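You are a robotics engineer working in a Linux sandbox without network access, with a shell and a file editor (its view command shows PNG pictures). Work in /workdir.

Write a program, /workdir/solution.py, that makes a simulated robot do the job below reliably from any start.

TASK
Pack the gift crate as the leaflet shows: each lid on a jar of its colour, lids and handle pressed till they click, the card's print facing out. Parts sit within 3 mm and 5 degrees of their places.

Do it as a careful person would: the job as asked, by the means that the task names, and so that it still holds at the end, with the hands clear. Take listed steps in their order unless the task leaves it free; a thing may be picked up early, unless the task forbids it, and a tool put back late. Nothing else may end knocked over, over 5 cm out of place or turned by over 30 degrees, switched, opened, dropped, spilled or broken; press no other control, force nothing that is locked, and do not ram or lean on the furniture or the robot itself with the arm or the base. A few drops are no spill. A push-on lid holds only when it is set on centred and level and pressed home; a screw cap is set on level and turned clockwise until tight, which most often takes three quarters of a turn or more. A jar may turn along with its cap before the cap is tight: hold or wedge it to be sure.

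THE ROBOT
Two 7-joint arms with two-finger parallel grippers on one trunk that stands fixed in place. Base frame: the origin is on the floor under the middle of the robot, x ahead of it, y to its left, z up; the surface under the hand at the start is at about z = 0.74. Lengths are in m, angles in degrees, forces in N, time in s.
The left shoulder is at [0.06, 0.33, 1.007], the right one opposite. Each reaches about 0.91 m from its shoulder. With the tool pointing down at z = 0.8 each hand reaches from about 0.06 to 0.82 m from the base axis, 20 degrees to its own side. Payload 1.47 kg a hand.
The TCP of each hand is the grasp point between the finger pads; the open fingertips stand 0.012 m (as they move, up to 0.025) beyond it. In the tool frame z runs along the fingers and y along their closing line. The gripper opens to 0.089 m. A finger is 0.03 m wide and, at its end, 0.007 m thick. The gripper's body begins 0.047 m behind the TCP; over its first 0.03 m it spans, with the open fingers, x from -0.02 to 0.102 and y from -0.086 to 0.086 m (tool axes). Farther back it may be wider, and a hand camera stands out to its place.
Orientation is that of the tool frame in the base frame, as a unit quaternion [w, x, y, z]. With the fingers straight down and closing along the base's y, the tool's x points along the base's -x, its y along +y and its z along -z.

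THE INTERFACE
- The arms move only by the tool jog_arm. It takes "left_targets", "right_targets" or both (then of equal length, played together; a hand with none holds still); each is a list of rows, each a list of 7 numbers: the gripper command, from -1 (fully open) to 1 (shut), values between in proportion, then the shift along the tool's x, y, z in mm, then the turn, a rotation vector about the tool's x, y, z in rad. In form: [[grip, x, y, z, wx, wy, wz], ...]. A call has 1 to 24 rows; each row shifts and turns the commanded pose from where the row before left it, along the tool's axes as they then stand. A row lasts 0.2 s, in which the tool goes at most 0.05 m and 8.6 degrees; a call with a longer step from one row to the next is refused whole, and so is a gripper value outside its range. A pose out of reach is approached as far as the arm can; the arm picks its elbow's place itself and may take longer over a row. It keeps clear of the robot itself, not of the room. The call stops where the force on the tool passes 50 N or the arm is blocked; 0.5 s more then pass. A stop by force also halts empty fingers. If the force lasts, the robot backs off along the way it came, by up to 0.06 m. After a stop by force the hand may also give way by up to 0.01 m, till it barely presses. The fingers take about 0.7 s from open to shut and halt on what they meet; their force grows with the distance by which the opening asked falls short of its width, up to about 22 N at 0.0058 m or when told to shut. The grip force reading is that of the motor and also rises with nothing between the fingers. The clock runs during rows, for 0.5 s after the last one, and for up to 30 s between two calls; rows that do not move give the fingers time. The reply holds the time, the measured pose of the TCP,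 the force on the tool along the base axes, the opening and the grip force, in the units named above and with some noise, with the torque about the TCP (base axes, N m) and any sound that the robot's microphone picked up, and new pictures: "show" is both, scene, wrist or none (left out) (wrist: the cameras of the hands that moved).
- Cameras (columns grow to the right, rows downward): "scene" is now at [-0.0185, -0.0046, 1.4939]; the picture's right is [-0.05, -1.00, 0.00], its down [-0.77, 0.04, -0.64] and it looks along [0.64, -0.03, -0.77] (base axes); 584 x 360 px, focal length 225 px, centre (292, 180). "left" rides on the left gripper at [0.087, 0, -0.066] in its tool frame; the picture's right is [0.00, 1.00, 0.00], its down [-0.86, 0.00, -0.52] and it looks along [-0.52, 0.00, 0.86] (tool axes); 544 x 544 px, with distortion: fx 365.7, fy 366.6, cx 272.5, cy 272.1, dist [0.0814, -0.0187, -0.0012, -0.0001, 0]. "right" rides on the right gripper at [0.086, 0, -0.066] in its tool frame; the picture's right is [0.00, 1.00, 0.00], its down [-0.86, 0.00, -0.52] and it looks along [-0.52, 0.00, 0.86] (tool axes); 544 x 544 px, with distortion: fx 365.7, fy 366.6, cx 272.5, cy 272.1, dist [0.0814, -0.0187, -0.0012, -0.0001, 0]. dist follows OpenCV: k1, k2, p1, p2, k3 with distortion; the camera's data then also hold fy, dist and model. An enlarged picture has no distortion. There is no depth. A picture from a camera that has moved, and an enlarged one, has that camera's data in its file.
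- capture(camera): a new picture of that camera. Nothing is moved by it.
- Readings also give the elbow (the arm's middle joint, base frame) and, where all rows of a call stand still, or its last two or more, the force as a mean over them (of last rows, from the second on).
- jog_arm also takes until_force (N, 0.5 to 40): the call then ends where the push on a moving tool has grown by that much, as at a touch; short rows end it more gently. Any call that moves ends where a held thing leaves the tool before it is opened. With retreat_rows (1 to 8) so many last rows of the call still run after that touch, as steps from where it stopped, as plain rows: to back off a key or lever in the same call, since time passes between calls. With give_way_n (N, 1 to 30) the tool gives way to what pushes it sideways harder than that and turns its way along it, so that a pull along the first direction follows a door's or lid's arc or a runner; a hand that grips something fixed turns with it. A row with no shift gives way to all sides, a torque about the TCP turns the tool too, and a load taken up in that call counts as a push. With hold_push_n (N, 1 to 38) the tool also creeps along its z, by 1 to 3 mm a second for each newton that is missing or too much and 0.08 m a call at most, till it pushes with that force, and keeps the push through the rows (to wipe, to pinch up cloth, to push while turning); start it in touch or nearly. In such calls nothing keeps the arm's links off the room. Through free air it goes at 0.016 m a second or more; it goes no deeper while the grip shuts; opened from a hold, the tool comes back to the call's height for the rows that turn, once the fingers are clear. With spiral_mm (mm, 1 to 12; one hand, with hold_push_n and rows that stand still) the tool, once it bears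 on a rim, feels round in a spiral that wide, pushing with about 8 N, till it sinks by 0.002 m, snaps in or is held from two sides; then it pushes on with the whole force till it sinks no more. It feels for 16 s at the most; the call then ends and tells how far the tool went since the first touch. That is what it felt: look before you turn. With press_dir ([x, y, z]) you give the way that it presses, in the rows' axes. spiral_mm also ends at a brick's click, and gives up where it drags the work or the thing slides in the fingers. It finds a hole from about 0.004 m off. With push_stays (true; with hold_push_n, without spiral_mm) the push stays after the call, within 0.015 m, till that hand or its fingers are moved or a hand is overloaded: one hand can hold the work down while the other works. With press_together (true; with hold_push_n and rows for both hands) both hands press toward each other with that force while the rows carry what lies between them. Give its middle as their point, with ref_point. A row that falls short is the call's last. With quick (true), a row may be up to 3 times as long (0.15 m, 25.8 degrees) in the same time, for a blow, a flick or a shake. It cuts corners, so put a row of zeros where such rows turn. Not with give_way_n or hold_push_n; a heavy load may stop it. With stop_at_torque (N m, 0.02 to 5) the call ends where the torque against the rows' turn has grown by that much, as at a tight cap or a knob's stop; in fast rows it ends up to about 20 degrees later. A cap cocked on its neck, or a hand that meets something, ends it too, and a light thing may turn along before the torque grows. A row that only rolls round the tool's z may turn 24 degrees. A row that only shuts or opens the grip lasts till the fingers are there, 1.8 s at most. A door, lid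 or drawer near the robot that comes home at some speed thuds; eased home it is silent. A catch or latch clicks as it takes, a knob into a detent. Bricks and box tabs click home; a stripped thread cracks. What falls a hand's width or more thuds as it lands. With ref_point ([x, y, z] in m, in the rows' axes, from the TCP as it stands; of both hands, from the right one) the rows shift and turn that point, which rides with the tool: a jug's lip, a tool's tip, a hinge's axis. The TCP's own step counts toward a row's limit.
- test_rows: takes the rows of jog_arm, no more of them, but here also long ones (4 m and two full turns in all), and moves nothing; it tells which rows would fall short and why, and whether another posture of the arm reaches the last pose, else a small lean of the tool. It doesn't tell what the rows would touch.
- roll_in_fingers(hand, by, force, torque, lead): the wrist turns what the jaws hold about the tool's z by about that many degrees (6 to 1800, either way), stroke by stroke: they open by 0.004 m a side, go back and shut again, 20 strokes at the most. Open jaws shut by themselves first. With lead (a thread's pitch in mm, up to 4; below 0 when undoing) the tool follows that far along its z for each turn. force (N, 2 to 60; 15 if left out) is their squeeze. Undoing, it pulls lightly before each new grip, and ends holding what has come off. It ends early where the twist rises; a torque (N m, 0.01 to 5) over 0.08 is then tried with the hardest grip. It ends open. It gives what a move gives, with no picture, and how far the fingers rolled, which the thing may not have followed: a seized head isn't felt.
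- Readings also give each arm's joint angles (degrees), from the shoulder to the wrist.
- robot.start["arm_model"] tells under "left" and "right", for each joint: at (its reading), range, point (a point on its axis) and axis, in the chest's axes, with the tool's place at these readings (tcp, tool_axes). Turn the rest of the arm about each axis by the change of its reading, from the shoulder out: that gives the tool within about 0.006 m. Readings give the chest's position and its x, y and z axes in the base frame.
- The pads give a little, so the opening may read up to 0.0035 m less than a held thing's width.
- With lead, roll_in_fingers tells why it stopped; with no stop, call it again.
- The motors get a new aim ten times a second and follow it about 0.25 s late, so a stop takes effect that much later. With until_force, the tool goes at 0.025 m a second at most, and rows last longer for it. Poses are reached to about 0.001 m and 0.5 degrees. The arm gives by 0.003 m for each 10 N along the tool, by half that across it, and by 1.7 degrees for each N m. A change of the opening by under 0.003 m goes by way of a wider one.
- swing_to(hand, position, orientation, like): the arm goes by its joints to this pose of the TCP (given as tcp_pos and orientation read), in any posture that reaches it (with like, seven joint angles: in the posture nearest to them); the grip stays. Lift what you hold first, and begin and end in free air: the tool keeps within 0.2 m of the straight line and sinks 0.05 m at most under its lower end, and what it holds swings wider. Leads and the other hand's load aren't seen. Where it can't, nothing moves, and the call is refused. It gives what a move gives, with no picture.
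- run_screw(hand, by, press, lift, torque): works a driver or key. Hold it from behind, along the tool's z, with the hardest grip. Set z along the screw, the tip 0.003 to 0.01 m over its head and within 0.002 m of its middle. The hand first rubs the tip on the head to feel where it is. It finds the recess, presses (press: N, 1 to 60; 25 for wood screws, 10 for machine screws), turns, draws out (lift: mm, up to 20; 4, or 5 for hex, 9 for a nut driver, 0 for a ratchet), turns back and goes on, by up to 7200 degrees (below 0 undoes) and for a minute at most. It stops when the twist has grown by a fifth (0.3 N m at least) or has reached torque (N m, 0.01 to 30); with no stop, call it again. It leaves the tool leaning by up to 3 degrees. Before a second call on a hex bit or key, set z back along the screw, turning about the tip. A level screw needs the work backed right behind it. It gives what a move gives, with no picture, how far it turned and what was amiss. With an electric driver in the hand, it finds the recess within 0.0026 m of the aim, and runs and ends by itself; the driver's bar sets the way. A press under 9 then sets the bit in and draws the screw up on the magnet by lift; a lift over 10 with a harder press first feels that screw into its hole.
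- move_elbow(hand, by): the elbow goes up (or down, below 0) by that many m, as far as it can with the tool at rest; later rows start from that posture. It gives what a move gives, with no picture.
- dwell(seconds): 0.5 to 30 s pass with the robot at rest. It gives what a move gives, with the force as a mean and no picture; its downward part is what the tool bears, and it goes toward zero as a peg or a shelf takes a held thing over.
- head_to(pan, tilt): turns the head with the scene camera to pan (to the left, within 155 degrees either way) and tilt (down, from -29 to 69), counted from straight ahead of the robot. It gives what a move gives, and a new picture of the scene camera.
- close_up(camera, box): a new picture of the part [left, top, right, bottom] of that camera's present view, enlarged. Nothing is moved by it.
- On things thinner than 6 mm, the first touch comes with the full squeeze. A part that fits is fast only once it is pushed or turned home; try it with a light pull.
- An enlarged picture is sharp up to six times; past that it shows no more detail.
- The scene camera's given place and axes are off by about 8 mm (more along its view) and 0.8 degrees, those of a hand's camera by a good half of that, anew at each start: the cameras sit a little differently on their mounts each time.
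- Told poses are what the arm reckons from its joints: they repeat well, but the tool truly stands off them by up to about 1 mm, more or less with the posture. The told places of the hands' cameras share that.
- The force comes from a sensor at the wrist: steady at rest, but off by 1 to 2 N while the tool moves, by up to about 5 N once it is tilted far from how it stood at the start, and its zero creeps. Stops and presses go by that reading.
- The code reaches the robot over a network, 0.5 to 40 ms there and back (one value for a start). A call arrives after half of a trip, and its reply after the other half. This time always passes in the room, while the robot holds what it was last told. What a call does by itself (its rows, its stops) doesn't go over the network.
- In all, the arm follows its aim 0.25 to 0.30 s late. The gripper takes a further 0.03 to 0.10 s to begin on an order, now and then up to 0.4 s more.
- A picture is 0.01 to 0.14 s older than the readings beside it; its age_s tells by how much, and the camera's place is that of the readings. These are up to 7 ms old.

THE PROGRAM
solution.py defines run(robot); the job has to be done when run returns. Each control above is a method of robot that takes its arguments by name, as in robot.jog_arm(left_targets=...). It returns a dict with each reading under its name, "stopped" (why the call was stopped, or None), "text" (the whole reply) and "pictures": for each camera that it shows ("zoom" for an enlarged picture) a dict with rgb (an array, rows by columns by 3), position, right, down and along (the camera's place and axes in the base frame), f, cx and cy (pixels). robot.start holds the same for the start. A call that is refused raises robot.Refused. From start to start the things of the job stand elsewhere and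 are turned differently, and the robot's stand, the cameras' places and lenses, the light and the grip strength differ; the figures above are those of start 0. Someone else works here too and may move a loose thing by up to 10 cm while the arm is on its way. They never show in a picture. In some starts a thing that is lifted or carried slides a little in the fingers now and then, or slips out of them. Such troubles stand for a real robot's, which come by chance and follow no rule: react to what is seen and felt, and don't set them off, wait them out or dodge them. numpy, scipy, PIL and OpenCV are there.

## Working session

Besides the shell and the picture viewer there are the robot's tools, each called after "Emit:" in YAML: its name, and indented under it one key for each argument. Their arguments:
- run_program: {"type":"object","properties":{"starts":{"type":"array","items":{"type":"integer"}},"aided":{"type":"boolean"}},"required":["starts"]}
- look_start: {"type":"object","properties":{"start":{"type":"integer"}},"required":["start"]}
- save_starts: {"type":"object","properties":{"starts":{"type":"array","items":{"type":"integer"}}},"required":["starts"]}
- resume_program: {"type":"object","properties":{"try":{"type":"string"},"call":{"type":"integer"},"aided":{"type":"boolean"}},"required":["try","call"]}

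Start 0 reads:
t: 0.0
left_tcp_pos: [0.4122, 0.2096, 1.0322]
left_orientation: [-0.002, -0.001, 1.0, 0.0]
left_contact_force: [0.0, 0.0, 0.0]
left_moment: [0.0, 0.0, 0.0]
left_width: 0.0888
left_finger_force: 0.0
left_joint angles: [38.0, -21.4, -16.3, 126.5, -6.1, 74.4, -155.4]
left_elbow: [0.0208, 0.3789, 1.2979]
right_tcp_pos: [0.4301, -0.1716, 1.0676]
right_orientation: [0.001, 0.0, 1.0, 0.0]
right_contact_force: [0.0, 0.0, 0.0]
right_moment: [0.0, 0.0, 0.0]
right_width: 0.0888
right_finger_force: 0.1
right_joint angles: [84.1, -25.4, -49.1, 115.2, -19.1, 82.5, -139.5]
right_elbow: [0.0899, -0.428, 1.2861]
chest position: [-0.0002, -0.0002, 1.007]
chest axes: [[1.0, 0.0004, 0.0], [-0.0004, 1.0, 0.0], [0.0, 0.0, 1.0]]
head pan, tilt: [-3.1, 50.1]
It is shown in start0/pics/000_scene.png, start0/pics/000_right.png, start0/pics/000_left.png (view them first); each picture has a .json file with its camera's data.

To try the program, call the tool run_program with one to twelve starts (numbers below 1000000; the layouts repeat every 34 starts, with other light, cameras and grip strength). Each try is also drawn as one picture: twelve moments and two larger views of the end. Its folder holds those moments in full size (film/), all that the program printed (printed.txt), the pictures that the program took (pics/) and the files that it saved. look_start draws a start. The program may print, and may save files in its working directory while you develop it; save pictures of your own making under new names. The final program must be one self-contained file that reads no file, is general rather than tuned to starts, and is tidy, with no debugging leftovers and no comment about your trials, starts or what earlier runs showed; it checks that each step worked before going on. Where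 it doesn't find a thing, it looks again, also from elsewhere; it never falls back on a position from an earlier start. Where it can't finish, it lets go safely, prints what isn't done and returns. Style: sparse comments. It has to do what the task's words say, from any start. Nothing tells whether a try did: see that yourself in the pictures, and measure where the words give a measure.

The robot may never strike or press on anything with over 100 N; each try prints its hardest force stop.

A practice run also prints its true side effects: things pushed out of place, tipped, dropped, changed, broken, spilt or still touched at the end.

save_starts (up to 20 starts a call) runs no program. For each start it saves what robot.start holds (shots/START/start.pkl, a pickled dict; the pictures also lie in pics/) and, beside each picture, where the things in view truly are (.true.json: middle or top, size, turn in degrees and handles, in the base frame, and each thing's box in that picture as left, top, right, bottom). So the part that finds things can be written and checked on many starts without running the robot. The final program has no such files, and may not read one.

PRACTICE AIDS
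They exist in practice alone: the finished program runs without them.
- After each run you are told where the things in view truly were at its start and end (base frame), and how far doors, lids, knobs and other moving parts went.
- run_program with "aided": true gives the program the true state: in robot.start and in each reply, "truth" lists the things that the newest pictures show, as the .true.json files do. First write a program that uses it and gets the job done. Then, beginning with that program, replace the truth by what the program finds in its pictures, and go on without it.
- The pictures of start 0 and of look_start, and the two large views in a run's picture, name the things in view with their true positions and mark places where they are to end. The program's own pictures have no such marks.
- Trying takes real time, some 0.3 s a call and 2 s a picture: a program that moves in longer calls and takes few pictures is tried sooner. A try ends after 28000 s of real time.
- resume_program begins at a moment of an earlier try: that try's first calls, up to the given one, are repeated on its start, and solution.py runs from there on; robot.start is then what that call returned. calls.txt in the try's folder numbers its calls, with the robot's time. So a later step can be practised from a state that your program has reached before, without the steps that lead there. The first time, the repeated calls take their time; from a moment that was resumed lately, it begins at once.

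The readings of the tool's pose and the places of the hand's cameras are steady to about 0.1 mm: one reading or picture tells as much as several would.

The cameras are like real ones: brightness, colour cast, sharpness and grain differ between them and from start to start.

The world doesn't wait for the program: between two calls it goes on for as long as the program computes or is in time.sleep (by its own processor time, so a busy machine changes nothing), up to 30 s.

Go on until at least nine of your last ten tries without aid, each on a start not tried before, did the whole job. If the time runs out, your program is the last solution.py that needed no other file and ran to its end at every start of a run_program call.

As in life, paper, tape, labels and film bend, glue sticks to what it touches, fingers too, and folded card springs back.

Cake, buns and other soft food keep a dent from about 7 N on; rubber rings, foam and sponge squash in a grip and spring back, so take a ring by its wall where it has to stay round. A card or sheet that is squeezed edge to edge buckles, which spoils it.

```bash
cd /workdir; ls -laR . | head -50; cat start0/pics/*.json; nproc; free -g; python3 -V; pip list 2>/dev/null | head -50
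```

```text
.:
total 16
drwxr-xr-x  4 agent agent 4096 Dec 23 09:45 .
drwxr-xr-x 22 root  root  4096 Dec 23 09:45 ..
drwxr-xr-x  2 agent agent 4096 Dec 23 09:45 pics
drwxr-xr-x  3 agent agent 4096 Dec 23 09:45 start0

./pics:
total 8
drwxr-xr-x 2 agent agent 4096 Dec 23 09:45 .
drwxr-xr-x 4 agent agent 4096 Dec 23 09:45 ..

./start0:
total 12
drwxr-xr-x 3 agent agent 4096 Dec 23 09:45 .
drwxr-xr-x 4 agent agent 4096 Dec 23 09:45 ..
drwxr-xr-x 2 agent agent 4096 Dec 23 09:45 pics

./start0/pics:
total 1192
drwxr-xr-x 2 agent agent   4096 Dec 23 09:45 .
drwxr-xr-x 3 agent agent   4096 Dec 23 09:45 ..
-rw-r--r-- 1 agent agent    274 Jan  1  1970 000_left.json
-rw-r--r-- 1 agent agent 447215 Jan  1  1970 000_left.png
-rw-r--r-- 1 agent agent    276 Jan  1  1970 000_right.json
-rw-r--r-- 1 agent agent 408240 Jan  1  1970 000_right.png
-rw-r--r-- 1 agent agent    201 Jan  1  1970 000_scene.json
-rw-r--r-- 1 agent agent 339486 Jan  1  1970 000_scene.png
{"position": [0.3258, 0.2093, 1.0987], "right": [-0.0033, 1.0, 0.0011], "down": [0.8577, 0.0023, 0.5142], "along": [0.5142, 0.0026, -0.8577], "f": 365.7, "cx": 272.5, "cy": 272.1, "fy": 366.6, "dist": [0.0814, -0.0187, -0.0012, -0.0001, 0], "model": "radial", "age_s": 0.04}{"position": [0.3427, -0.1707, 1.1345], "right": [-0.0004, 1.0, 0.0002], "down": [0.8556, 0.0003, 0.5177], "along": [0.5177, 0.0004, -0.8556], "f": 365.7, "cx": 272.5, "cy": 272.1, "fy": 366.6, "dist": [0.0814, -0.0187, -0.0012, -0.0001, 0], "model": "radial", "age_s": 0.026}{"position": [-0.0185, -0.0046, 1.4939], "right": [-0.0539, -0.9985, 0.0], "down": [-0.7665, 0.0414, -0.6409], "along": [0.6399, -0.0346, -0.7677], "f": 224.8, "cx": 292.0, "cy": 180.0, "age_s": 0.041}2
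               total        used        free      shared  buff/cache   available
Mem:               3           0           3           0           0           3
Swap:              0           0           0
Python 3.13.15
```

View /workdir/start0/pics/000_scene.png

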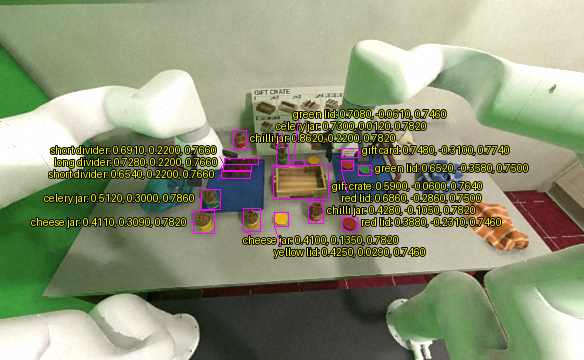

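View /workdir/start0/pics/000_right.png

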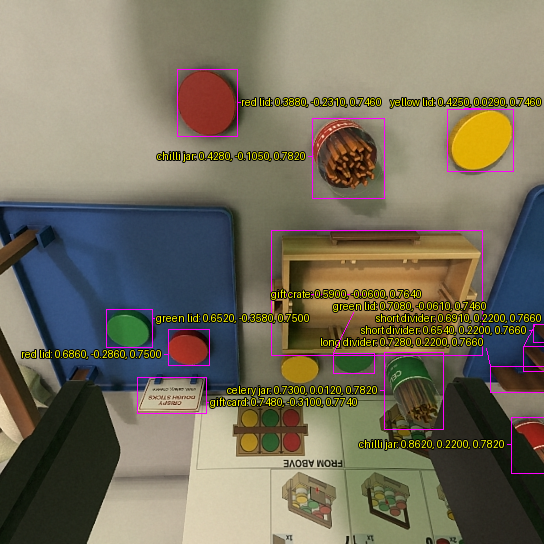

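View /workdir/start0/pics/000_left.png

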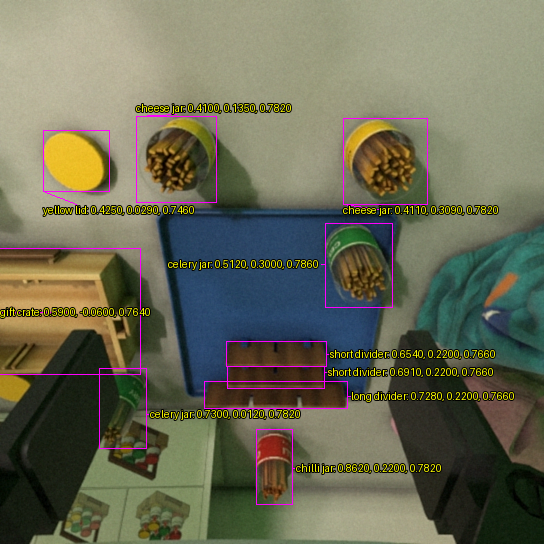

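Emit:
save_starts:
  starts: [0,1,2,3,4,5,6,7,8,9,10,11,12,13,14,15,16,17,18,19]

```text
shots/0: start.pkl, pics/000_scene.true.json, pics/000_right.true.json, pics/000_left.true.json
shots/1: start.pkl, pics/000_scene.true.json, pics/000_right.true.json, pics/000_left.true.json
shots/2: start.pkl, pics/000_scene.true.json, pics/000_right.true.json, pics/000_left.true.json
shots/3: start.pkl, pics/000_scene.true.json, pics/000_right.true.json, pics/000_left.true.json
shots/4: start.pkl, pics/000_scene.true.json, pics/000_right.true.json, pics/000_left.true.json
shots/5: start.pkl, pics/000_scene.true.json, pics/000_right.true.json, pics/000_left.true.json
shots/6: start.pkl, pics/000_scene.true.json, pics/000_right.true.json, pics/000_left.true.json
shots/7: start.pkl, pics/000_scene.true.json, pics/000_right.true.json, pics/000_left.true.json
shots/8: start.pkl, pics/000_scene.true.json, pics/000_right.true.json, pics/000_left.true.json
shots/9: start.pkl, pics/000_scene.true.json, pics/000_right.true.json, pics/000_left.true.json
shots/10: start.pkl, pics/000_scene.true.json, pics/000_right.true.json, pics/000_left.true.json
shots/11: start.pkl, pics/000_scene.true.json, pics/000_right.true.json, pics/000_left.true.json
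shots/12: start.pkl, pics/000_scene.true.json, pics/000_right.true.json, pics/000_left.true.json
shots/13: start.pkl, pics/000_scene.true.json, pics/000_right.true.json, pics/000_left.true.json
shots/14: start.pkl, pics/000_scene.true.json, pics/000_right.true.json, pics/000_left.true.json
shots/15: start.pkl, pics/000_scene.true.json, pics/000_right.true.json, pics/000_left.true.json
shots/16: start.pkl, pics/000_scene.true.json, pics/000_right.true.json, pics/000_left.true.json
shots/17: start.pkl, pics/000_scene.true.json, pics/000_right.true.json, pics/000_left.true.json
shots/18: start.pkl, pics/000_scene.true.json, pics/000_right.true.json, pics/000_left.true.json
shots/19: start.pkl, pics/000_scene.true.json, pics/000_right.true.json, pics/000_left.true.json
```

Emit:
look_start:
  start: 1

```text
t: 0.0
left_tcp_pos: [0.4463, 0.1223, 0.9929]
left_orientation: [0.0, -0.001, 1.0, 0.0]
left_contact_force: [0.0, 0.0, 0.0]
left_moment: [0.0, 0.0, 0.0]
left_width: 0.0889
left_finger_force: 0.0
left_joint angles: [40.5, -6.9, -11.6, 120.1, -1.6, 66.7, -150.4]
left_elbow: [0.0789, 0.328, 1.3039]
right_tcp_pos: [0.4637, -0.315, 1.0489]
right_orientation: [0.0, 0.0, 1.0, 0.0]
right_contact_force: [0.0, 0.0, 0.0]
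right_moment: [0.0, 0.0, 0.0]
right_width: 0.0889
right_finger_force: 0.1
right_joint angles: [64.5, -25.9, -51.1, 117.8, -20.2, 79.8, -159.9]
right_elbow: [0.0551, -0.4361, 1.2849]
chest position: [-0.0001, 0.0001, 1.0068]
chest axes: [[1.0, 0.0004, 0.0], [-0.0004, 1.0, 0.0], [0.0, 0.0, 1.0]]
head pan, tilt: [-11.0, 51.9]
pictures: runs/002_start1/pics/000_scene.png, runs/002_start1/pics/000_right.png, runs/002_start1/pics/000_left.png
```

```bash
cd /workdir; cat shots/0/pics/000_scene.true.json; echo; python3 -c "
import pickle
d=pickle.load(open('shots/0/start.pkl','rb'))
for k,v in d.items():
    if k!='pictures': print(k, v)
for k,v in d['pictures'].items(): print(k, {a:(b if a!='rgb' else b.shape) for a,b in v.items()})
"; python3 -c "
import numpy, scipy, cv2, PIL; print(numpy.__version__, scipy.__version__, cv2.__version__, PIL.__version__)"
```

```text
{"time_s": 0.0, "things": [{"name": "gift crate", "centre": [0.59, -0.06, 0.764], "size": [0.228, 0.146, 0.048], "yaw": -90.0, "tilt": 0, "foot_top_z": [0.74, 0.788], "box": [273, 165, 328, 199]}, {"name": "long divider", "centre": [0.728, 0.22, 0.766], "size": [0.186, 0.004, 0.04], "yaw": -90.0, "tilt": 0, "foot_top_z": [0.746, 0.786], "box": [224, 158, 258, 164]}, {"name": "short divider", "centre": [0.654, 0.22, 0.766], "size": [0.004, 0.122, 0.04], "yaw": 0.0, "tilt": 0, "foot_top_z": [0.746, 0.786], "box": [221, 170, 250, 178]}, {"name": "short divider", "centre": [0.691, 0.22, 0.766], "size": [0.004, 0.122, 0.04], "yaw": 0.0, "tilt": 0, "foot_top_z": [0.746, 0.786], "box": [223, 164, 251, 171]}, {"name": "chilli jar", "centre": [0.862, 0.22, 0.782], "size": [0.052, 0.052, 0.085], "yaw": -77.0, "tilt": 0, "foot_top_z": [0.74, 0.825], "box": [233, 130, 246, 149]}, {"name": "chilli jar", "centre": [0.428, -0.105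, 0.782], "size": [0.052, 0.052, 0.085], "yaw": -154.0, "tilt": 0, "foot_top_z": [0.74, 0.825], "box": [308, 201, 323, 223]}, {"name": "celery jar", "centre": [0.512, 0.3, 0.786], "size": [0.052, 0.052, 0.085], "yaw": -90.0, "tilt": 0, "foot_top_z": [0.744, 0.829], "box": [201, 189, 220, 209]}, {"name": "celery jar", "centre": [0.73, 0.012, 0.782], "size": [0.052, 0.052, 0.085], "yaw": -93.0, "tilt": 0, "foot_top_z": [0.74, 0.825], "box": [276, 147, 288, 167]}, {"name": "cheese jar", "centre": [0.411, 0.309, 0.782], "size": [0.052, 0.052, 0.085], "yaw": 124.0, "tilt": 0, "foot_top_z": [0.74, 0.825], "box": [193, 210, 214, 233]}, {"name": "cheese jar", "centre": [0.41, 0.135, 0.782], "size": [0.052, 0.052, 0.085], "yaw": 51.0, "tilt": 0, "foot_top_z": [0.74, 0.825], "box": [243, 208, 260, 231]}, {"name": "gift card", "centre": [0.748, -0.31, 0.774], "size": [0.08, 0.003, 0.056], "yaw": -91.0, "tilt": 0, "foot_top_z": [0.746, 0.802], "box": [341, 148, 358, 157]}, {"name": "red lid", "centre": [0.388, -0.231, 0.746], "size": [0.053, 0.053, 0.012], "yaw": 69.0, "tilt": 0, "foot_top_z": [0.74, 0.752], "box": [342, 217, 357, 231]}, {"name": "red lid", "centre": [0.686, -0.286, 0.75], "size": [0.053, 0.053, 0.012], "yaw": 84.0, "tilt": 0, "foot_top_z": [0.744, 0.756], "box": [341, 160, 353, 170]}, {"name": "green lid", "centre": [0.652, -0.358, 0.75], "size": [0.053, 0.053, 0.012], "yaw": -102.0, "tilt": 0, "foot_top_z": [0.744, 0.756], "box": [358, 165, 371, 175]}, {"name": "green lid", "centre": [0.708, -0.061, 0.746], "size": [0.053, 0.053, 0.012], "yaw": 94.0, "tilt": 0, "foot_top_z": [0.74, 0.752], "box": [293, 160, 304, 166]}, {"name": "yellow lid", "centre": [0.425, 0.029, 0.746], "size": [0.053, 0.053, 0.012], "yaw": 11.0, "tilt": 0, "foot_top_z": [0.74, 0.752], "box":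 [274, 212, 288, 226]}]}
stopped None
text t: 0.0
left_tcp_pos: [0.4122, 0.2096, 1.0322]
left_orientation: [-0.002, -0.001, 1.0, 0.0]
left_contact_force: [0.0, 0.0, 0.0]
left_moment: [0.0, 0.0, 0.0]
left_width: 0.0888
left_finger_force: 0.0
left_joint angles: [38.0, -21.4, -16.3, 126.5, -6.1, 74.4, -155.4]
left_elbow: [0.0208, 0.3789, 1.2979]
right_tcp_pos: [0.4301, -0.1716, 1.0676]
right_orientation: [0.001, 0.0, 1.0, 0.0]
right_contact_force: [0.0, 0.0, 0.0]
right_moment: [0.0, 0.0, 0.0]
right_width: 0.0888
right_finger_force: 0.1
right_joint angles: [84.1, -25.4, -49.1, 115.2, -19.1, 82.5, -139.5]
right_elbow: [0.0899, -0.428, 1.2861]
chest position: [-0.0002, -0.0002, 1.007]
chest axes: [[1.0, 0.0004, 0.0], [-0.0004, 1.0, 0.0], [0.0, 0.0, 1.0]]
head pan, tilt: [-3.1, 50.1]
t 0.0
left_tcp_pos [0.4122, 0.2096, 1.0322]
left_orientation [-0.002, -0.001, 1.0, 0.0]
left_contact_force [0.0, 0.0, 0.0]
left_moment [0.0, 0.0, 0.0]
left_width 0.0888
left_finger_force 0.0
left_joint angles [38.0, -21.4, -16.3, 126.5, -6.1, 74.4, -155.4]
left_elbow [0.0208, 0.3789, 1.2979]
right_tcp_pos [0.4301, -0.1716, 1.0676]
right_orientation [0.001, 0.0, 1.0, 0.0]
right_contact_force [0.0, 0.0, 0.0]
right_moment [0.0, 0.0, 0.0]
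right_width 0.0888
right_finger_force 0.1
right_joint angles [84.1, -25.4, -49.1, 115.2, -19.1, 82.5, -139.5]
right_elbow [0.0899, -0.428, 1.2861]
chest position [-0.0002, -0.0002, 1.007]
chest axes [[1.0, 0.0004, 0.0], [-0.0004, 1.0, 0.0], [0.0, 0.0, 1.0]]
head pan, tilt [-3.1, 50.1]
arm_model {'left': {'at': [38.03, -21.45, -16.27, 126.54, -6.08, 74.37, -155.37], 'range': [[-175.0, 175.0], [-116.0, 118.0], [-175.0, 175.0], [-3.0, 181.0], [-175.0, 175.0], [-95.0, 178.0], [-175.0, 175.0]], 'point': [[0.06, 0.33, 0.0], [0.06, 0.33, 0.0], [-0.0244, 0.396, 0.2727], [0.0216, 0.3787, 0.2911], [0.344, 0.2408, 0.2721], [0.344, 0.2408, 0.2721], [0.4129, 0.2093, 0.1749]], 'axis': [[0.0, 0.0, -1.0], [0.6161, 0.7877, 0.0], [0.288, -0.2253, -0.9307], [0.3861, 0.9168, -0.1024], [-0.8756, 0.3992, 0.2722], [0.4147, 0.91, -0.0005], [0.0028, -0.0008, 1.0]], 'slides': [False, False, False, False, False, False, False], 'tcp': [0.4125, 0.2095, 0.0251], 'tool_axes': [[-1.0, -0.0022, 0.0028], [-0.0022, 1.0, 0.0008], [-0.0028, 0.0008, -1.0]]}, 'right': {'at': [84.08, -25.4, -49.11, 115.17, -19.14, 82.49, -139.51], 'range': [[-175.0, 175.0], [-116.0, 118.0], [-175.0, 175.0], [-3.0, 181.0], [-175.0, 175.0], [-95.0, 178.0], [-175.0, 175.0]], 'point': [[0.06, -0.33, 0.0], [0.06, -0.33, 0.0], [0.047, -0.455, 0.2647], [0.0897, -0.4282, 0.2794], [0.3718, -0.221, 0.3075], [0.3718, -0.221, 0.3075], [0.4298, -0.1717, 0.2105]], 'axis': [[0.0, 0.0, 1.0], [-0.9947, 0.1031, 0.0], [-0.0442, -0.4266, 0.9034], [-0.5807, 0.7468, 0.3242], [0.7545, 0.6432, -0.13], [-0.6488, 0.7609, -0.0009], [0.0011, -0.0003, -1.0]], 'slides': [False, False, False, False, False, False, False], 'tcp': [0.4299, -0.1718, 0.0608], 'tool_axes': [[-1.0, 0.0007, -0.0011], [0.0007, 1.0, -0.0003], [0.0011, -0.0003, -1.0]]}}
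scene {'position': array([-0.0185, -0.0046,  1.4939]), 'right': array([-0.0539, -0.9985,  0.    ]), 'down': array([-0.7665,  0.0414, -0.6409]), 'along': array([ 0.6399, -0.0346, -0.7677]), 'f': 224.8, 'cx': 292.0, 'cy': 180.0, 'age_s': 0.041, 'rgb': (360, 584, 3)}
right {'position': array([ 0.3427, -0.1707,  1.1345]), 'right': array([-4.e-04,  1.e+00,  2.e-04]), 'down': array([8.556e-01, 3.000e-04, 5.177e-01]), 'along': array([ 5.177e-01,  4.000e-04, -8.556e-01]), 'f': 365.7, 'cx': 272.5, 'cy': 272.1, 'fy': 366.6, 'dist': array([ 0.0814, -0.0187, -0.0012, -0.0001,  0.    ]), 'model': 'radial', 'age_s': 0.026, 'rgb': (544, 544, 3)}
left {'position': array([0.3258, 0.2093, 1.0987]), 'right': array([-0.0033,  1.    ,  0.0011]), 'down': array([0.8577, 0.0023, 0.5142]), 'along': array([ 0.5142,  0.0026, -0.8577]), 'f': 365.7, 'cx': 272.5, 'cy': 272.1, 'fy': 366.6, 'dist': array([ 0.0814, -0.0187, -0.0012, -0.0001,  0.    ]), 'model': 'radial', 'age_s': 0.04, 'rgb': (544, 544, 3)}
2.3.5 1.16.1 4.12.0 12.3.0
```

View /workdir/runs/002_start1/pics/000_scene.png

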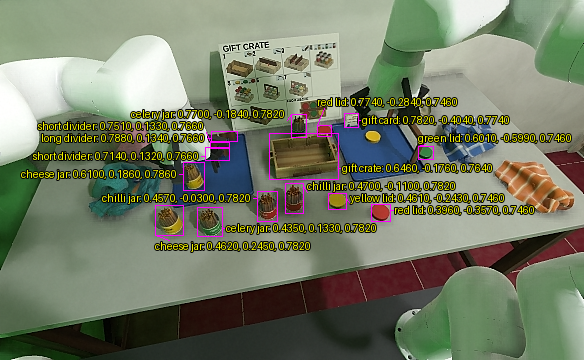

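```bash
cd /workdir; cat > solution.py <<'EOF'
import numpy as np
from PIL import Image
def run(robot):
    r=robot.close_up(camera='scene', box=[215,25,345,130])
    print(r['text']); print({k:v for k,v in r['pictures']['zoom'].items() if k!='rgb'}, r['pictures']['zoom']['rgb'].shape)
    for b in ([215,30,280,85],[275,30,345,85],[215,75,280,130],[275,75,345,130],[260,125,350,185],[195,120,245,170],[335,70,440,170]):
        robot.close_up(camera='scene', box=b)
    for t in robot.start.get('truth',[]): print(t)
EOF
python3 - <<'EOF'
import json,glob
for s in range(20):
    names={}
    for c in ('scene','left','right'):
        for t in json.load(open(f'/workdir/shots/{s}/pics/000_{c}.true.json'))['things']:
            names[(t['name'],tuple(t.get('centre',[])))]=t
    print('---',s)
    for k,t in sorted(names.items()):
        print('  ',t['name'],t.get('centre'),t.get('size'),t.get('yaw'),{a:b for a,b in t.items() if a not in('name','centre','size','yaw','box','tilt','foot_top_z')})
    if s>3:break
EOF
```

```text
--- 0
   celery jar [0.512, 0.3, 0.786] [0.052, 0.052, 0.085] -90.0 {}
   celery jar [0.73, 0.012, 0.782] [0.052, 0.052, 0.085] -93.0 {}
   cheese jar [0.41, 0.135, 0.782] [0.052, 0.052, 0.085] 51.0 {}
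   cheese jar [0.411, 0.309, 0.782] [0.052, 0.052, 0.085] 124.0 {}
   chilli jar [0.428, -0.105, 0.782] [0.052, 0.052, 0.085] -154.0 {}
   chilli jar [0.862, 0.22, 0.782] [0.052, 0.052, 0.085] -77.0 {}
   gift card [0.748, -0.31, 0.774] [0.08, 0.003, 0.056] -91.0 {}
   gift crate [0.59, -0.06, 0.764] [0.228, 0.146, 0.048] -90.0 {}
   green lid [0.652, -0.358, 0.75] [0.053, 0.053, 0.012] -102.0 {}
   green lid [0.708, -0.061, 0.746] [0.053, 0.053, 0.012] 94.0 {}
   long divider [0.728, 0.22, 0.766] [0.186, 0.004, 0.04] -90.0 {}
   red lid [0.388, -0.231, 0.746] [0.053, 0.053, 0.012] 69.0 {}
   red lid [0.686, -0.286, 0.75] [0.053, 0.053, 0.012] 84.0 {}
   short divider [0.654, 0.22, 0.766] [0.004, 0.122, 0.04] 0.0 {}
   short divider [0.691, 0.22, 0.766] [0.004, 0.122, 0.04] 0.0 {}
   yellow lid [0.425, 0.029, 0.746] [0.053, 0.053, 0.012] 11.0 {}
--- 1
   celery jar [0.435, 0.133, 0.782] [0.052, 0.052, 0.085] -132.0 {}
   celery jar [0.77, -0.184, 0.782] [0.052, 0.052, 0.085] 78.0 {}
   cheese jar [0.462, 0.245, 0.782] [0.052, 0.052, 0.085] 151.0 {}
   cheese jar [0.61, 0.186, 0.786] [0.052, 0.052, 0.085] 90.0 {}
   chilli jar [0.457, -0.03, 0.782] [0.052, 0.052, 0.085] -58.0 {}
   chilli jar [0.47, -0.11, 0.782] [0.052, 0.052, 0.085] -92.0 {}
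   gift card [0.782, -0.404, 0.774] [0.08, 0.003, 0.056] -90.0 {}
   gift crate [0.646, -0.176, 0.764] [0.228, 0.146, 0.048] -91.0 {}
   green lid [0.601, -0.599, 0.746] [0.053, 0.053, 0.012] -71.0 {}
   green lid [0.837, -0.452, 0.746] [0.053, 0.053, 0.012] 32.0 {}
   long divider [0.788, 0.134, 0.766] [0.186, 0.004, 0.04] -89.0 {}
   red lid [0.396, -0.357, 0.746] [0.053, 0.053, 0.012] 74.0 {}
   red lid [0.774, -0.284, 0.746] [0.053, 0.053, 0.012] 127.0 {}
   short divider [0.714, 0.132, 0.766] [0.004, 0.122, 0.04] 1.0 {}
   short divider [0.751, 0.133, 0.766] [0.004, 0.122, 0.04] 1.0 {}
   yellow lid [0.461, -0.243, 0.746] [0.053, 0.053, 0.012] -17.0 {}
--- 2
   celery jar [0.576, 0.261, 0.786] [0.052, 0.052, 0.085] -91.0 {}
   celery jar [0.764, -0.022, 0.782] [0.052, 0.052, 0.085] 123.0 {}
   cheese jar [0.579, 0.173, 0.786] [0.052, 0.052, 0.085] 105.0 {}
   cheese jar [0.842, 0.233, 0.782] [0.052, 0.052, 0.085] 7.0 {}
   chilli jar [0.37, 0.226, 0.782] [0.052, 0.052, 0.085] -131.0 {}
   chilli jar [0.448, 0.051, 0.782] [0.052, 0.052, 0.085] -132.0 {}
   gift card [0.782, -0.354, 0.774] [0.08, 0.003, 0.056] -90.0 {}
   gift crate [0.628, -0.095, 0.764] [0.228, 0.146, 0.048] -87.0 {}
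   green lid [0.432, -0.103, 0.746] [0.053, 0.053, 0.012] 17.0 {}
   green lid [0.491, -0.463, 0.746] [0.053, 0.053, 0.012] 79.0 {}
   long divider [0.791, 0.177, 0.766] [0.186, 0.004, 0.04] -91.0 {}
   red lid [0.615, -0.568, 0.746] [0.053, 0.053, 0.012] 97.0 {}
   red lid [0.736, -0.379, 0.75] [0.053, 0.053, 0.012] 164.0 {}
   short divider [0.717, 0.178, 0.766] [0.004, 0.122, 0.04] -1.0 {}
   short divider [0.754, 0.178, 0.766] [0.004, 0.122, 0.04] -1.0 {}
   yellow lid [0.462, -0.225, 0.746] [0.053, 0.053, 0.012] 104.0 {}
--- 3
   celery jar [0.514, 0.31, 0.786] [0.052, 0.052, 0.085] -89.0 {}
   celery jar [0.598, 0.151, 0.786] [0.052, 0.052, 0.085] 111.0 {}
   cheese jar [0.515, 0.23, 0.786] [0.052, 0.052, 0.085] -49.0 {}
   cheese jar [0.597, 0.27, 0.786] [0.052, 0.052, 0.085] 88.0 {}
   chilli jar [0.373, 0.11, 0.782] [0.052, 0.052, 0.085] -18.0 {}
   chilli jar [0.516, 0.15, 0.786] [0.052, 0.052, 0.085] -9.0 {}
   gift card [0.732, -0.304, 0.774] [0.08, 0.003, 0.056] -90.0 {}
   gift crate [0.585, -0.047, 0.764] [0.228, 0.146, 0.048] -85.0 {}
   green lid [0.425, 0.028, 0.746] [0.053, 0.053, 0.012] -169.0 {}
   green lid [0.618, -0.245, 0.75] [0.053, 0.053, 0.012] 2.0 {}
   long divider [0.731, 0.233, 0.766] [0.186, 0.004, 0.04] -89.0 {}
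   red lid [0.42, -0.171, 0.746] [0.053, 0.053, 0.012] 82.0 {}
   red lid [0.728, -0.123, 0.746] [0.053, 0.053, 0.012] 75.0 {}
   short divider [0.657, 0.232, 0.766] [0.004, 0.122, 0.04] 1.0 {}
   short divider [0.694, 0.232, 0.766] [0.004, 0.122, 0.04] 1.0 {}
   yellow lid [0.382, -0.263, 0.746] [0.053, 0.053, 0.012] -143.0 {}
--- 4
   celery jar [0.409, 0.338, 0.782] [0.052, 0.052, 0.085] 128.0 {}
   celery jar [0.613, 0.237, 0.786] [0.052, 0.052, 0.085] -84.0 {}
   cheese jar [0.417, 0.102, 0.782] [0.052, 0.052, 0.085] 38.0 {}
   cheese jar [0.52, 0.286, 0.786] [0.052, 0.052, 0.085] 21.0 {}
   chilli jar [0.447, -0.058, 0.782] [0.052, 0.052, 0.085] -91.0 {}
   chilli jar [0.603, 0.366, 0.786] [0.052, 0.052, 0.085] -31.0 {}
   gift card [0.732, -0.204, 0.774] [0.08, 0.003, 0.056] -90.0 {}
   gift crate [0.572, 0.054, 0.764] [0.228, 0.146, 0.048] -88.0 {}
   green lid [0.712, 0.138, 0.746] [0.053, 0.053, 0.012] -58.0 {}
   green lid [0.716, 0.002, 0.746] [0.053, 0.053, 0.012] -144.0 {}
   long divider [0.74, 0.322, 0.766] [0.186, 0.004, 0.04] -91.0 {}
   red lid [0.651, -0.416, 0.746] [0.053, 0.053, 0.012] 118.0 {}
   red lid [0.889, -0.218, 0.746] [0.053, 0.053, 0.012] 59.0 {}
   short divider [0.666, 0.324, 0.766] [0.004, 0.122, 0.04] -1.0 {}
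   short divider [0.703, 0.323, 0.766] [0.004, 0.122, 0.04] -1.0 {}
   yellow lid [0.391, -0.139, 0.746] [0.053, 0.053, 0.012] -148.0 {}
```

Emit:
run_program:
  starts: [1]
  aided: true

```text
start 1: the program ran to its end; ended at 0 s after 8 calls; force stops 0; side effects: none; picture: runs/003_start1/film.png
truly, at the start (base frame, m): gift crate middle [0.646, -0.176, 0.764], turned -91.0 degrees; long divider middle [0.788, 0.134, 0.766], turned -89.0 degrees; short divider middle [0.714, 0.132, 0.766], turned 1.0 degrees; short divider middle [0.751, 0.133, 0.766], turned 1.0 degrees; chilli jar middle [0.457, -0.03, 0.782], turned -58.0 degrees; chilli jar middle [0.47, -0.11, 0.782], turned -92.0 degrees; celery jar middle [0.435, 0.133, 0.782], turned -132.0 degrees; celery jar middle [0.77, -0.184, 0.782], turned 78.0 degrees; cheese jar middle [0.462, 0.245, 0.782], turned 151.0 degrees; cheese jar middle [0.61, 0.186, 0.786], turned 90.0 degrees; gift card middle [0.782, -0.404, 0.774], turned -90.0 degrees; red lid middle [0.396, -0.357, 0.746], turned 74.0 degrees; red lid middle [0.774, -0.284, 0.746], turned 127.0 degrees; green lid middle [0.601, -0.599, 0.746], turned -71.0 degrees; green lid middle [0.837, -0.452, 0.746], turned 32.0 degrees; yellow lid middle [0.461, -0.243, 0.746], turned -17.0 degrees
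truly, at the end (base frame, m): gift crate middle [0.646, -0.176, 0.764], turned -91.0 degrees; long divider middle [0.788, 0.134, 0.766], turned -89.0 degrees; short divider middle [0.714, 0.132, 0.766], turned 1.0 degrees; short divider middle [0.751, 0.133, 0.766], turned 1.0 degrees; chilli jar middle [0.457, -0.03, 0.782], turned -58.0 degrees; chilli jar middle [0.47, -0.11, 0.782], turned -92.0 degrees; celery jar middle [0.435, 0.133, 0.782], turned -132.0 degrees; celery jar middle [0.77, -0.184, 0.782], turned 78.0 degrees; cheese jar middle [0.462, 0.245, 0.782], turned 151.0 degrees; cheese jar middle [0.61, 0.186, 0.786], turned 90.0 degrees; gift card middle [0.782, -0.404, 0.774], turned -90.0 degrees; red lid middle [0.396, -0.357, 0.746], turned 74.0 degrees; red lid middle [0.774, -0.284, 0.746], turned 127.0 degrees; green lid middle [0.601, -0.599, 0.746], turned -71.0 degrees; green lid middle [0.837, -0.452, 0.746], turned 32.0 degrees; yellow lid middle [0.461, -0.243, 0.746], turned -17.0 degrees
sition': array([-0.0217, -0.0155,  1.4915]), 'right': array([-0.1904, -0.9817,  0.    ]), 'down': array([-0.7721,  0.1497, -0.6176]), 'along': array([ 0.6063, -0.1176, -0.7865]), 'f': 994.1, 'cx': 333.1, 'cy': 531.4, 'age_s': 0.04} (360, 584, 3)
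{'name': 'gift crate', 'centre': [0.646, -0.176, 0.764], 'size': [0.228, 0.146, 0.048], 'yaw': -91.0, 'tilt': 0, 'foot_top_z': [0.74, 0.788]}
{'name': 'long divider', 'centre': [0.788, 0.134, 0.766], 'size': [0.186, 0.004, 0.04], 'yaw': -89.0, 'tilt': 0, 'foot_top_z': [0.746, 0.786]}
{'name': 'short divider', 'centre': [0.714, 0.132, 0.766], 'size': [0.004, 0.122, 0.04], 'yaw': 1.0, 'tilt': 0, 'foot_top_z': [0.746, 0.786]}
{'name': 'short divider', 'centre': [0.751, 0.133, 0.766], 'size': [0.004, 0.122, 0.04], 'yaw': 1.0, 'tilt': 0, 'foot_top_z': [0.746, 0.786]}
{'name': 'chilli jar', 'centre': [0.457, -0.03, 0.782], 'size': [0.052, 0.052, 0.085], 'yaw': -58.0, 'tilt': 0, 'foot_top_z': [0.74, 0.825]}
{'name': 'chilli jar', 'centre': [0.47, -0.11, 0.782], 'size': [0.052, 0.052, 0.085], 'yaw': -92.0, 'tilt': 0, 'foot_top_z': [0.74, 0.825]}
{'name': 'celery jar', 'centre': [0.435, 0.133, 0.782], 'size': [0.052, 0.052, 0.085], 'yaw': -132.0, 'tilt': 0, 'foot_top_z': [0.74, 0.825]}
{'name': 'celery jar', 'centre': [0.77, -0.184, 0.782], 'size': [0.052, 0.052, 0.085], 'yaw': 78.0, 'tilt': 0, 'foot_top_z': [0.74, 0.825]}
{'name': 'cheese jar', 'centre': [0.462, 0.245, 0.782], 'size': [0.052, 0.052, 0.085], 'yaw': 151.0, 'tilt': 0, 'foot_top_z': [0.74, 0.825]}
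{'name': 'cheese jar', 'centre': [0.61, 0.186, 0.786], 'size': [0.052, 0.052, 0.085], 'yaw': 90.0, 'tilt': 0, 'foot_top_z': [0.744, 0.829]}
{'name': 'gift card', 'centre': [0.782, -0.404, 0.774], 'size': [0.08, 0.003, 0.056], 'yaw': -90.0, 'tilt': 0, 'foot_top_z': [0.746, 0.802]}
{'name': 'red lid', 'centre': [0.396, -0.357, 0.746], 'size': [0.053, 0.053, 0.012], 'yaw': 74.0, 'tilt': 0, 'foot_top_z': [0.74, 0.752]}
{'name': 'red lid', 'centre': [0.774, -0.284, 0.746], 'size': [0.053, 0.053, 0.012], 'yaw': 127.0, 'tilt': 0, 'foot_top_z': [0.74, 0.752]}
{'name': 'green lid', 'centre': [0.601, -0.599, 0.746], 'size': [0.053, 0.053, 0.012], 'yaw': -71.0, 'tilt': 0, 'foot_top_z': [0.74, 0.752]}
{'name': 'green lid', 'centre': [0.837, -0.452, 0.746], 'size': [0.053, 0.053, 0.012], 'yaw': 32.0, 'tilt': 0, 'foot_top_z': [0.74, 0.752]}
{'name': 'yellow lid', 'centre': [0.461, -0.243, 0.746], 'size': [0.053, 0.053, 0.012], 'yaw': -17.0, 'tilt': 0, 'foot_top_z': [0.74, 0.752]}
```

```bash
cd /workdir; ls -R runs/003_start1; cat runs/003_start1/calls.txt; head -c 1500 runs/003_start1/printed.txt; python3 - <<'EOF'
from PIL import Image
import glob
fs=sorted(glob.glob('runs/003_start1/pics/*zoom*.png'))
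ims=[Image.open(f) for f in fs]
W=Image.new('RGB',(584*2,360*4))
for i,m in enumerate(ims): W.paste(m,((i%2)*584,(i//2)*360))
W.save('pics/m.png')
EOF
```

```text
runs/003_start1:
calls.txt
film
film.png
pics
printed.txt
solution.py

runs/003_start1/film:
00_0s.png
01_0s.png
02_0s.png
03_0s.png
04_0s.png
05_0s.png
06_0s.png
07_0s.png
08_0s.png
09_0s.png
10_0s.png
11_0s.png

runs/003_start1/pics:
000_left.json
000_left.png
000_right.json
000_right.png
000_scene.json
000_scene.png
001_zoom.json
001_zoom.png
002_zoom.json
002_zoom.png
003_zoom.json
003_zoom.png
004_zoom.json
004_zoom.png
005_zoom.json
005_zoom.png
006_zoom.json
006_zoom.png
007_zoom.json
007_zoom.png
008_zoom.json
008_zoom.png
1 0.0 s close_up
2 0.1 s close_up
3 0.1 s close_up
4 0.1 s close_up
5 0.1 s close_up
6 0.1 s close_up
7 0.1 s close_up
8 0.1 s close_up
3.43 times; it has an f, cx and cy of its own
{'position': array([-0.0217, -0.0155,  1.4915]), 'right': array([-0.1904, -0.9817,  0.    ]), 'down': array([-0.7721,  0.1497, -0.6176]), 'along': array([ 0.6063, -0.1176, -0.7865]), 'f': 994.1, 'cx': 333.1, 'cy': 531.4, 'age_s': 0.04} (360, 584, 3)
{'name': 'gift crate', 'centre': [0.646, -0.176, 0.764], 'size': [0.228, 0.146, 0.048], 'yaw': -91.0, 'tilt': 0, 'foot_top_z': [0.74, 0.788]}
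{'name': 'long divider', 'centre': [0.788, 0.134, 0.766], 'size': [0.186, 0.004, 0.04], 'yaw': -89.0, 'tilt': 0, 'foot_top_z': [0.746, 0.786]}
{'name': 'short divider', 'centre': [0.714, 0.132, 0.766], 'size': [0.004, 0.122, 0.04], 'yaw': 1.0, 'tilt': 0, 'foot_top_z': [0.746, 0.786]}
{'name': 'short divider', 'centre': [0.751, 0.133, 0.766], 'size': [0.004, 0.122, 0.04], 'yaw': 1.0, 'tilt': 0, 'foot_top_z': [0.746, 0.786]}
{'name': 'chilli jar', 'centre': [0.457, -0.03, 0.782], 'size': [0.052, 0.052, 0.085], 'yaw': -58.0, 'tilt': 0, 'foot_top_z': [0.74, 0.825]}
{'name': 'chilli jar', 'centre': [0.47, -0.11, 0.782], 'size': [0.052, 0.052, 0.085], 'yaw': -92.0, 'tilt': 0, 'foot_top_z': [0.74, 0.825]}
{'name': 'celery jar', 'centre': [0.435, 0.133, 0.782], 'size': [0.052, 0.052, 0.085], 'yaw': -132.0, 'tilt': 0, 'foot_top_z': [0.74, 0.825]}
{'name': 'celery jar', 'centre': [0.77, -0.184, 0.782], 'size': [0.052, 0.052, 0.085], 'yaw': 78.0, 'tilt': 0, 'foot_top_z': [0.74, 0.825]}
{'name': 'cheese jar', 'centre': [0.462, 0.245, 0.782], 'size': [0.052, 
```

View /workdir/pics/m.png

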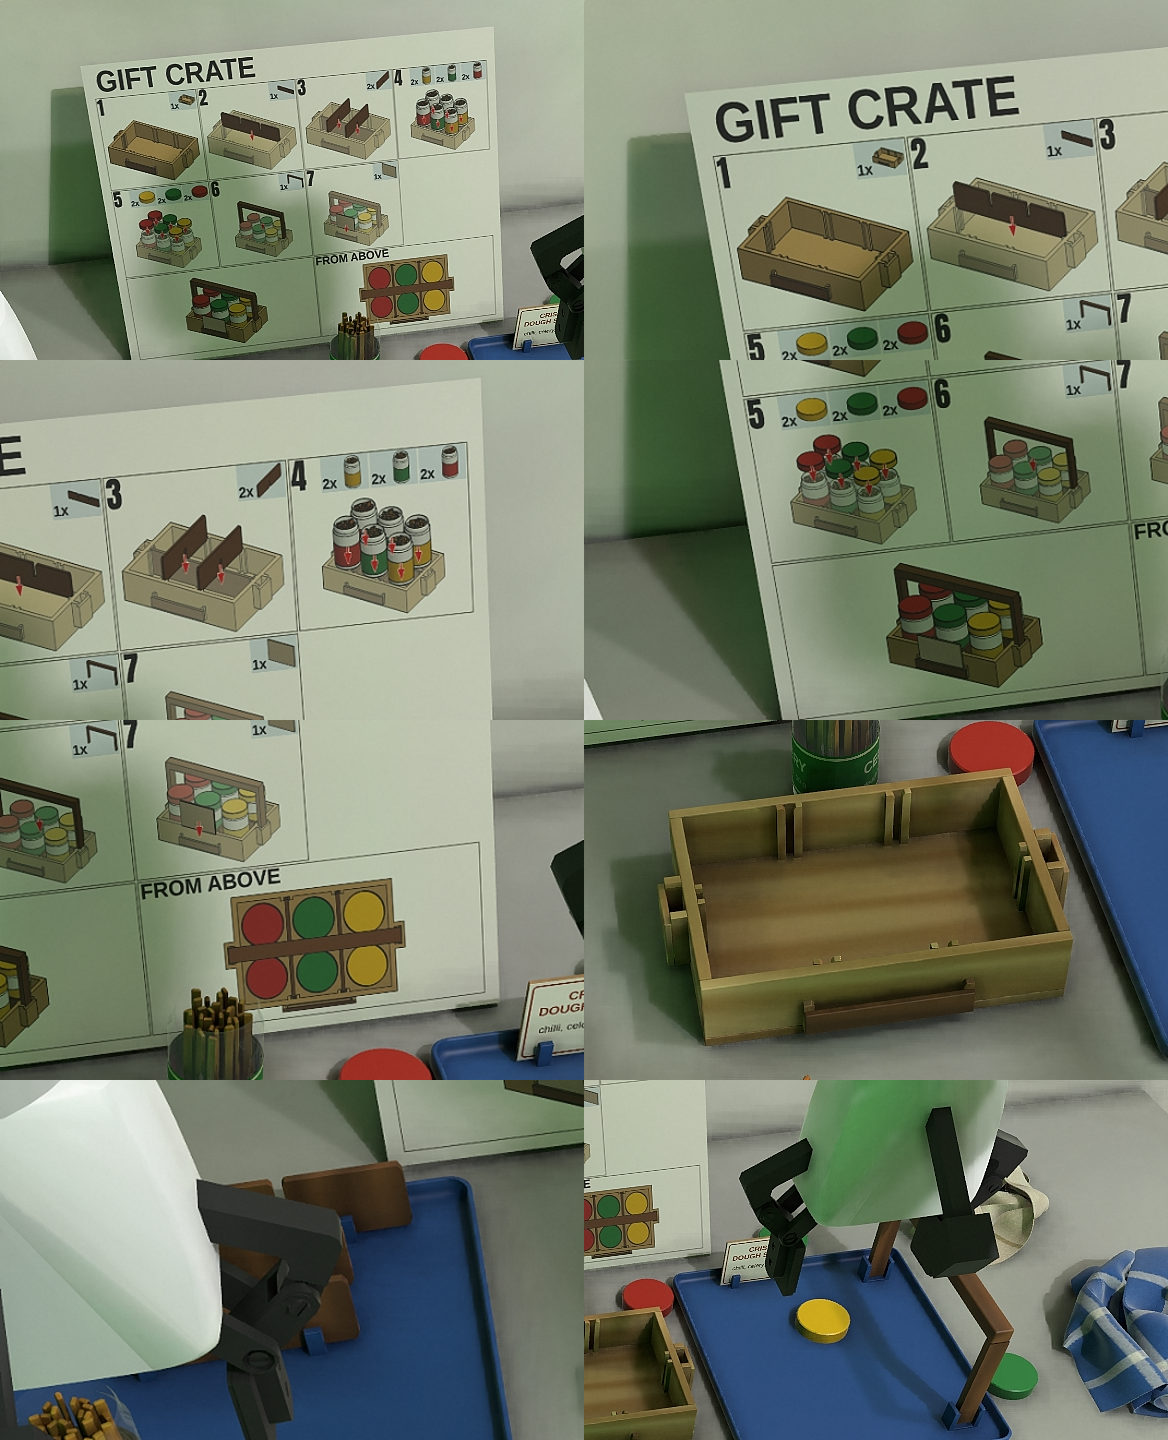

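View /workdir/runs/003_start1/film.png

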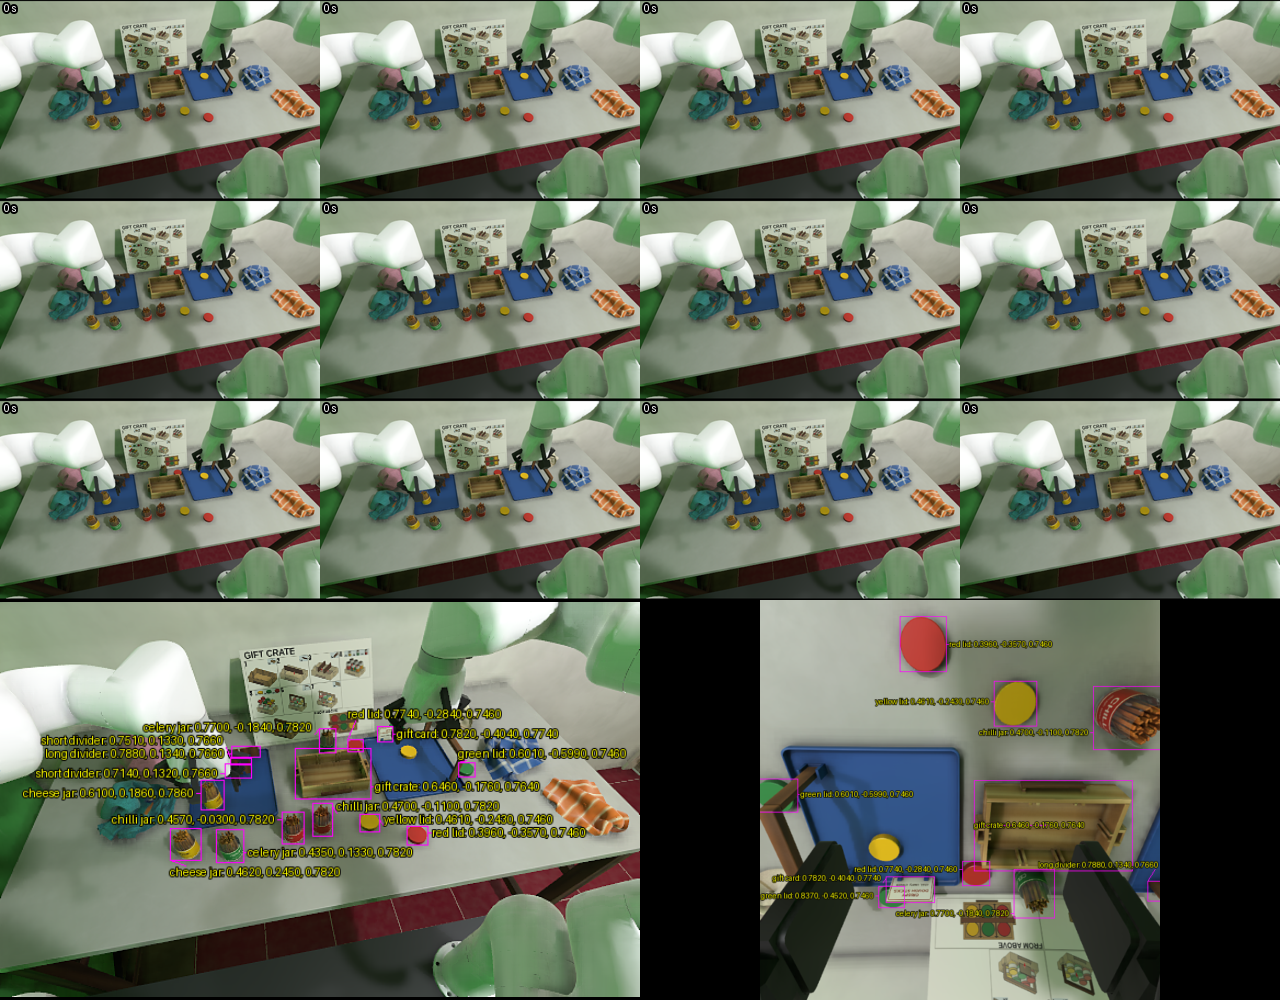

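```bash
cd /workdir; python3 - <<'EOF'
from PIL import Image
import pickle
for k in range(2):
    W=Image.new('RGB',(800*2,340*5))
    for i in range(10):
        d=pickle.load(open(f'shots/{k*10+i}/start.pkl','rb'))
        m=Image.fromarray(d['pictures']['scene']['rgb']).crop((92,60,492,230+0)).resize((800,340),Image.LANCZOS)
        m=Image.fromarray(d['pictures']['scene']['rgb']).crop((72,50,512,237)).resize((800,340),Image.LANCZOS)
        W.paste(m,((i%2)*800,(i//2)*340))
    W.save(f'pics/m{k}.png')
EOF
```

```text
(no output)
```

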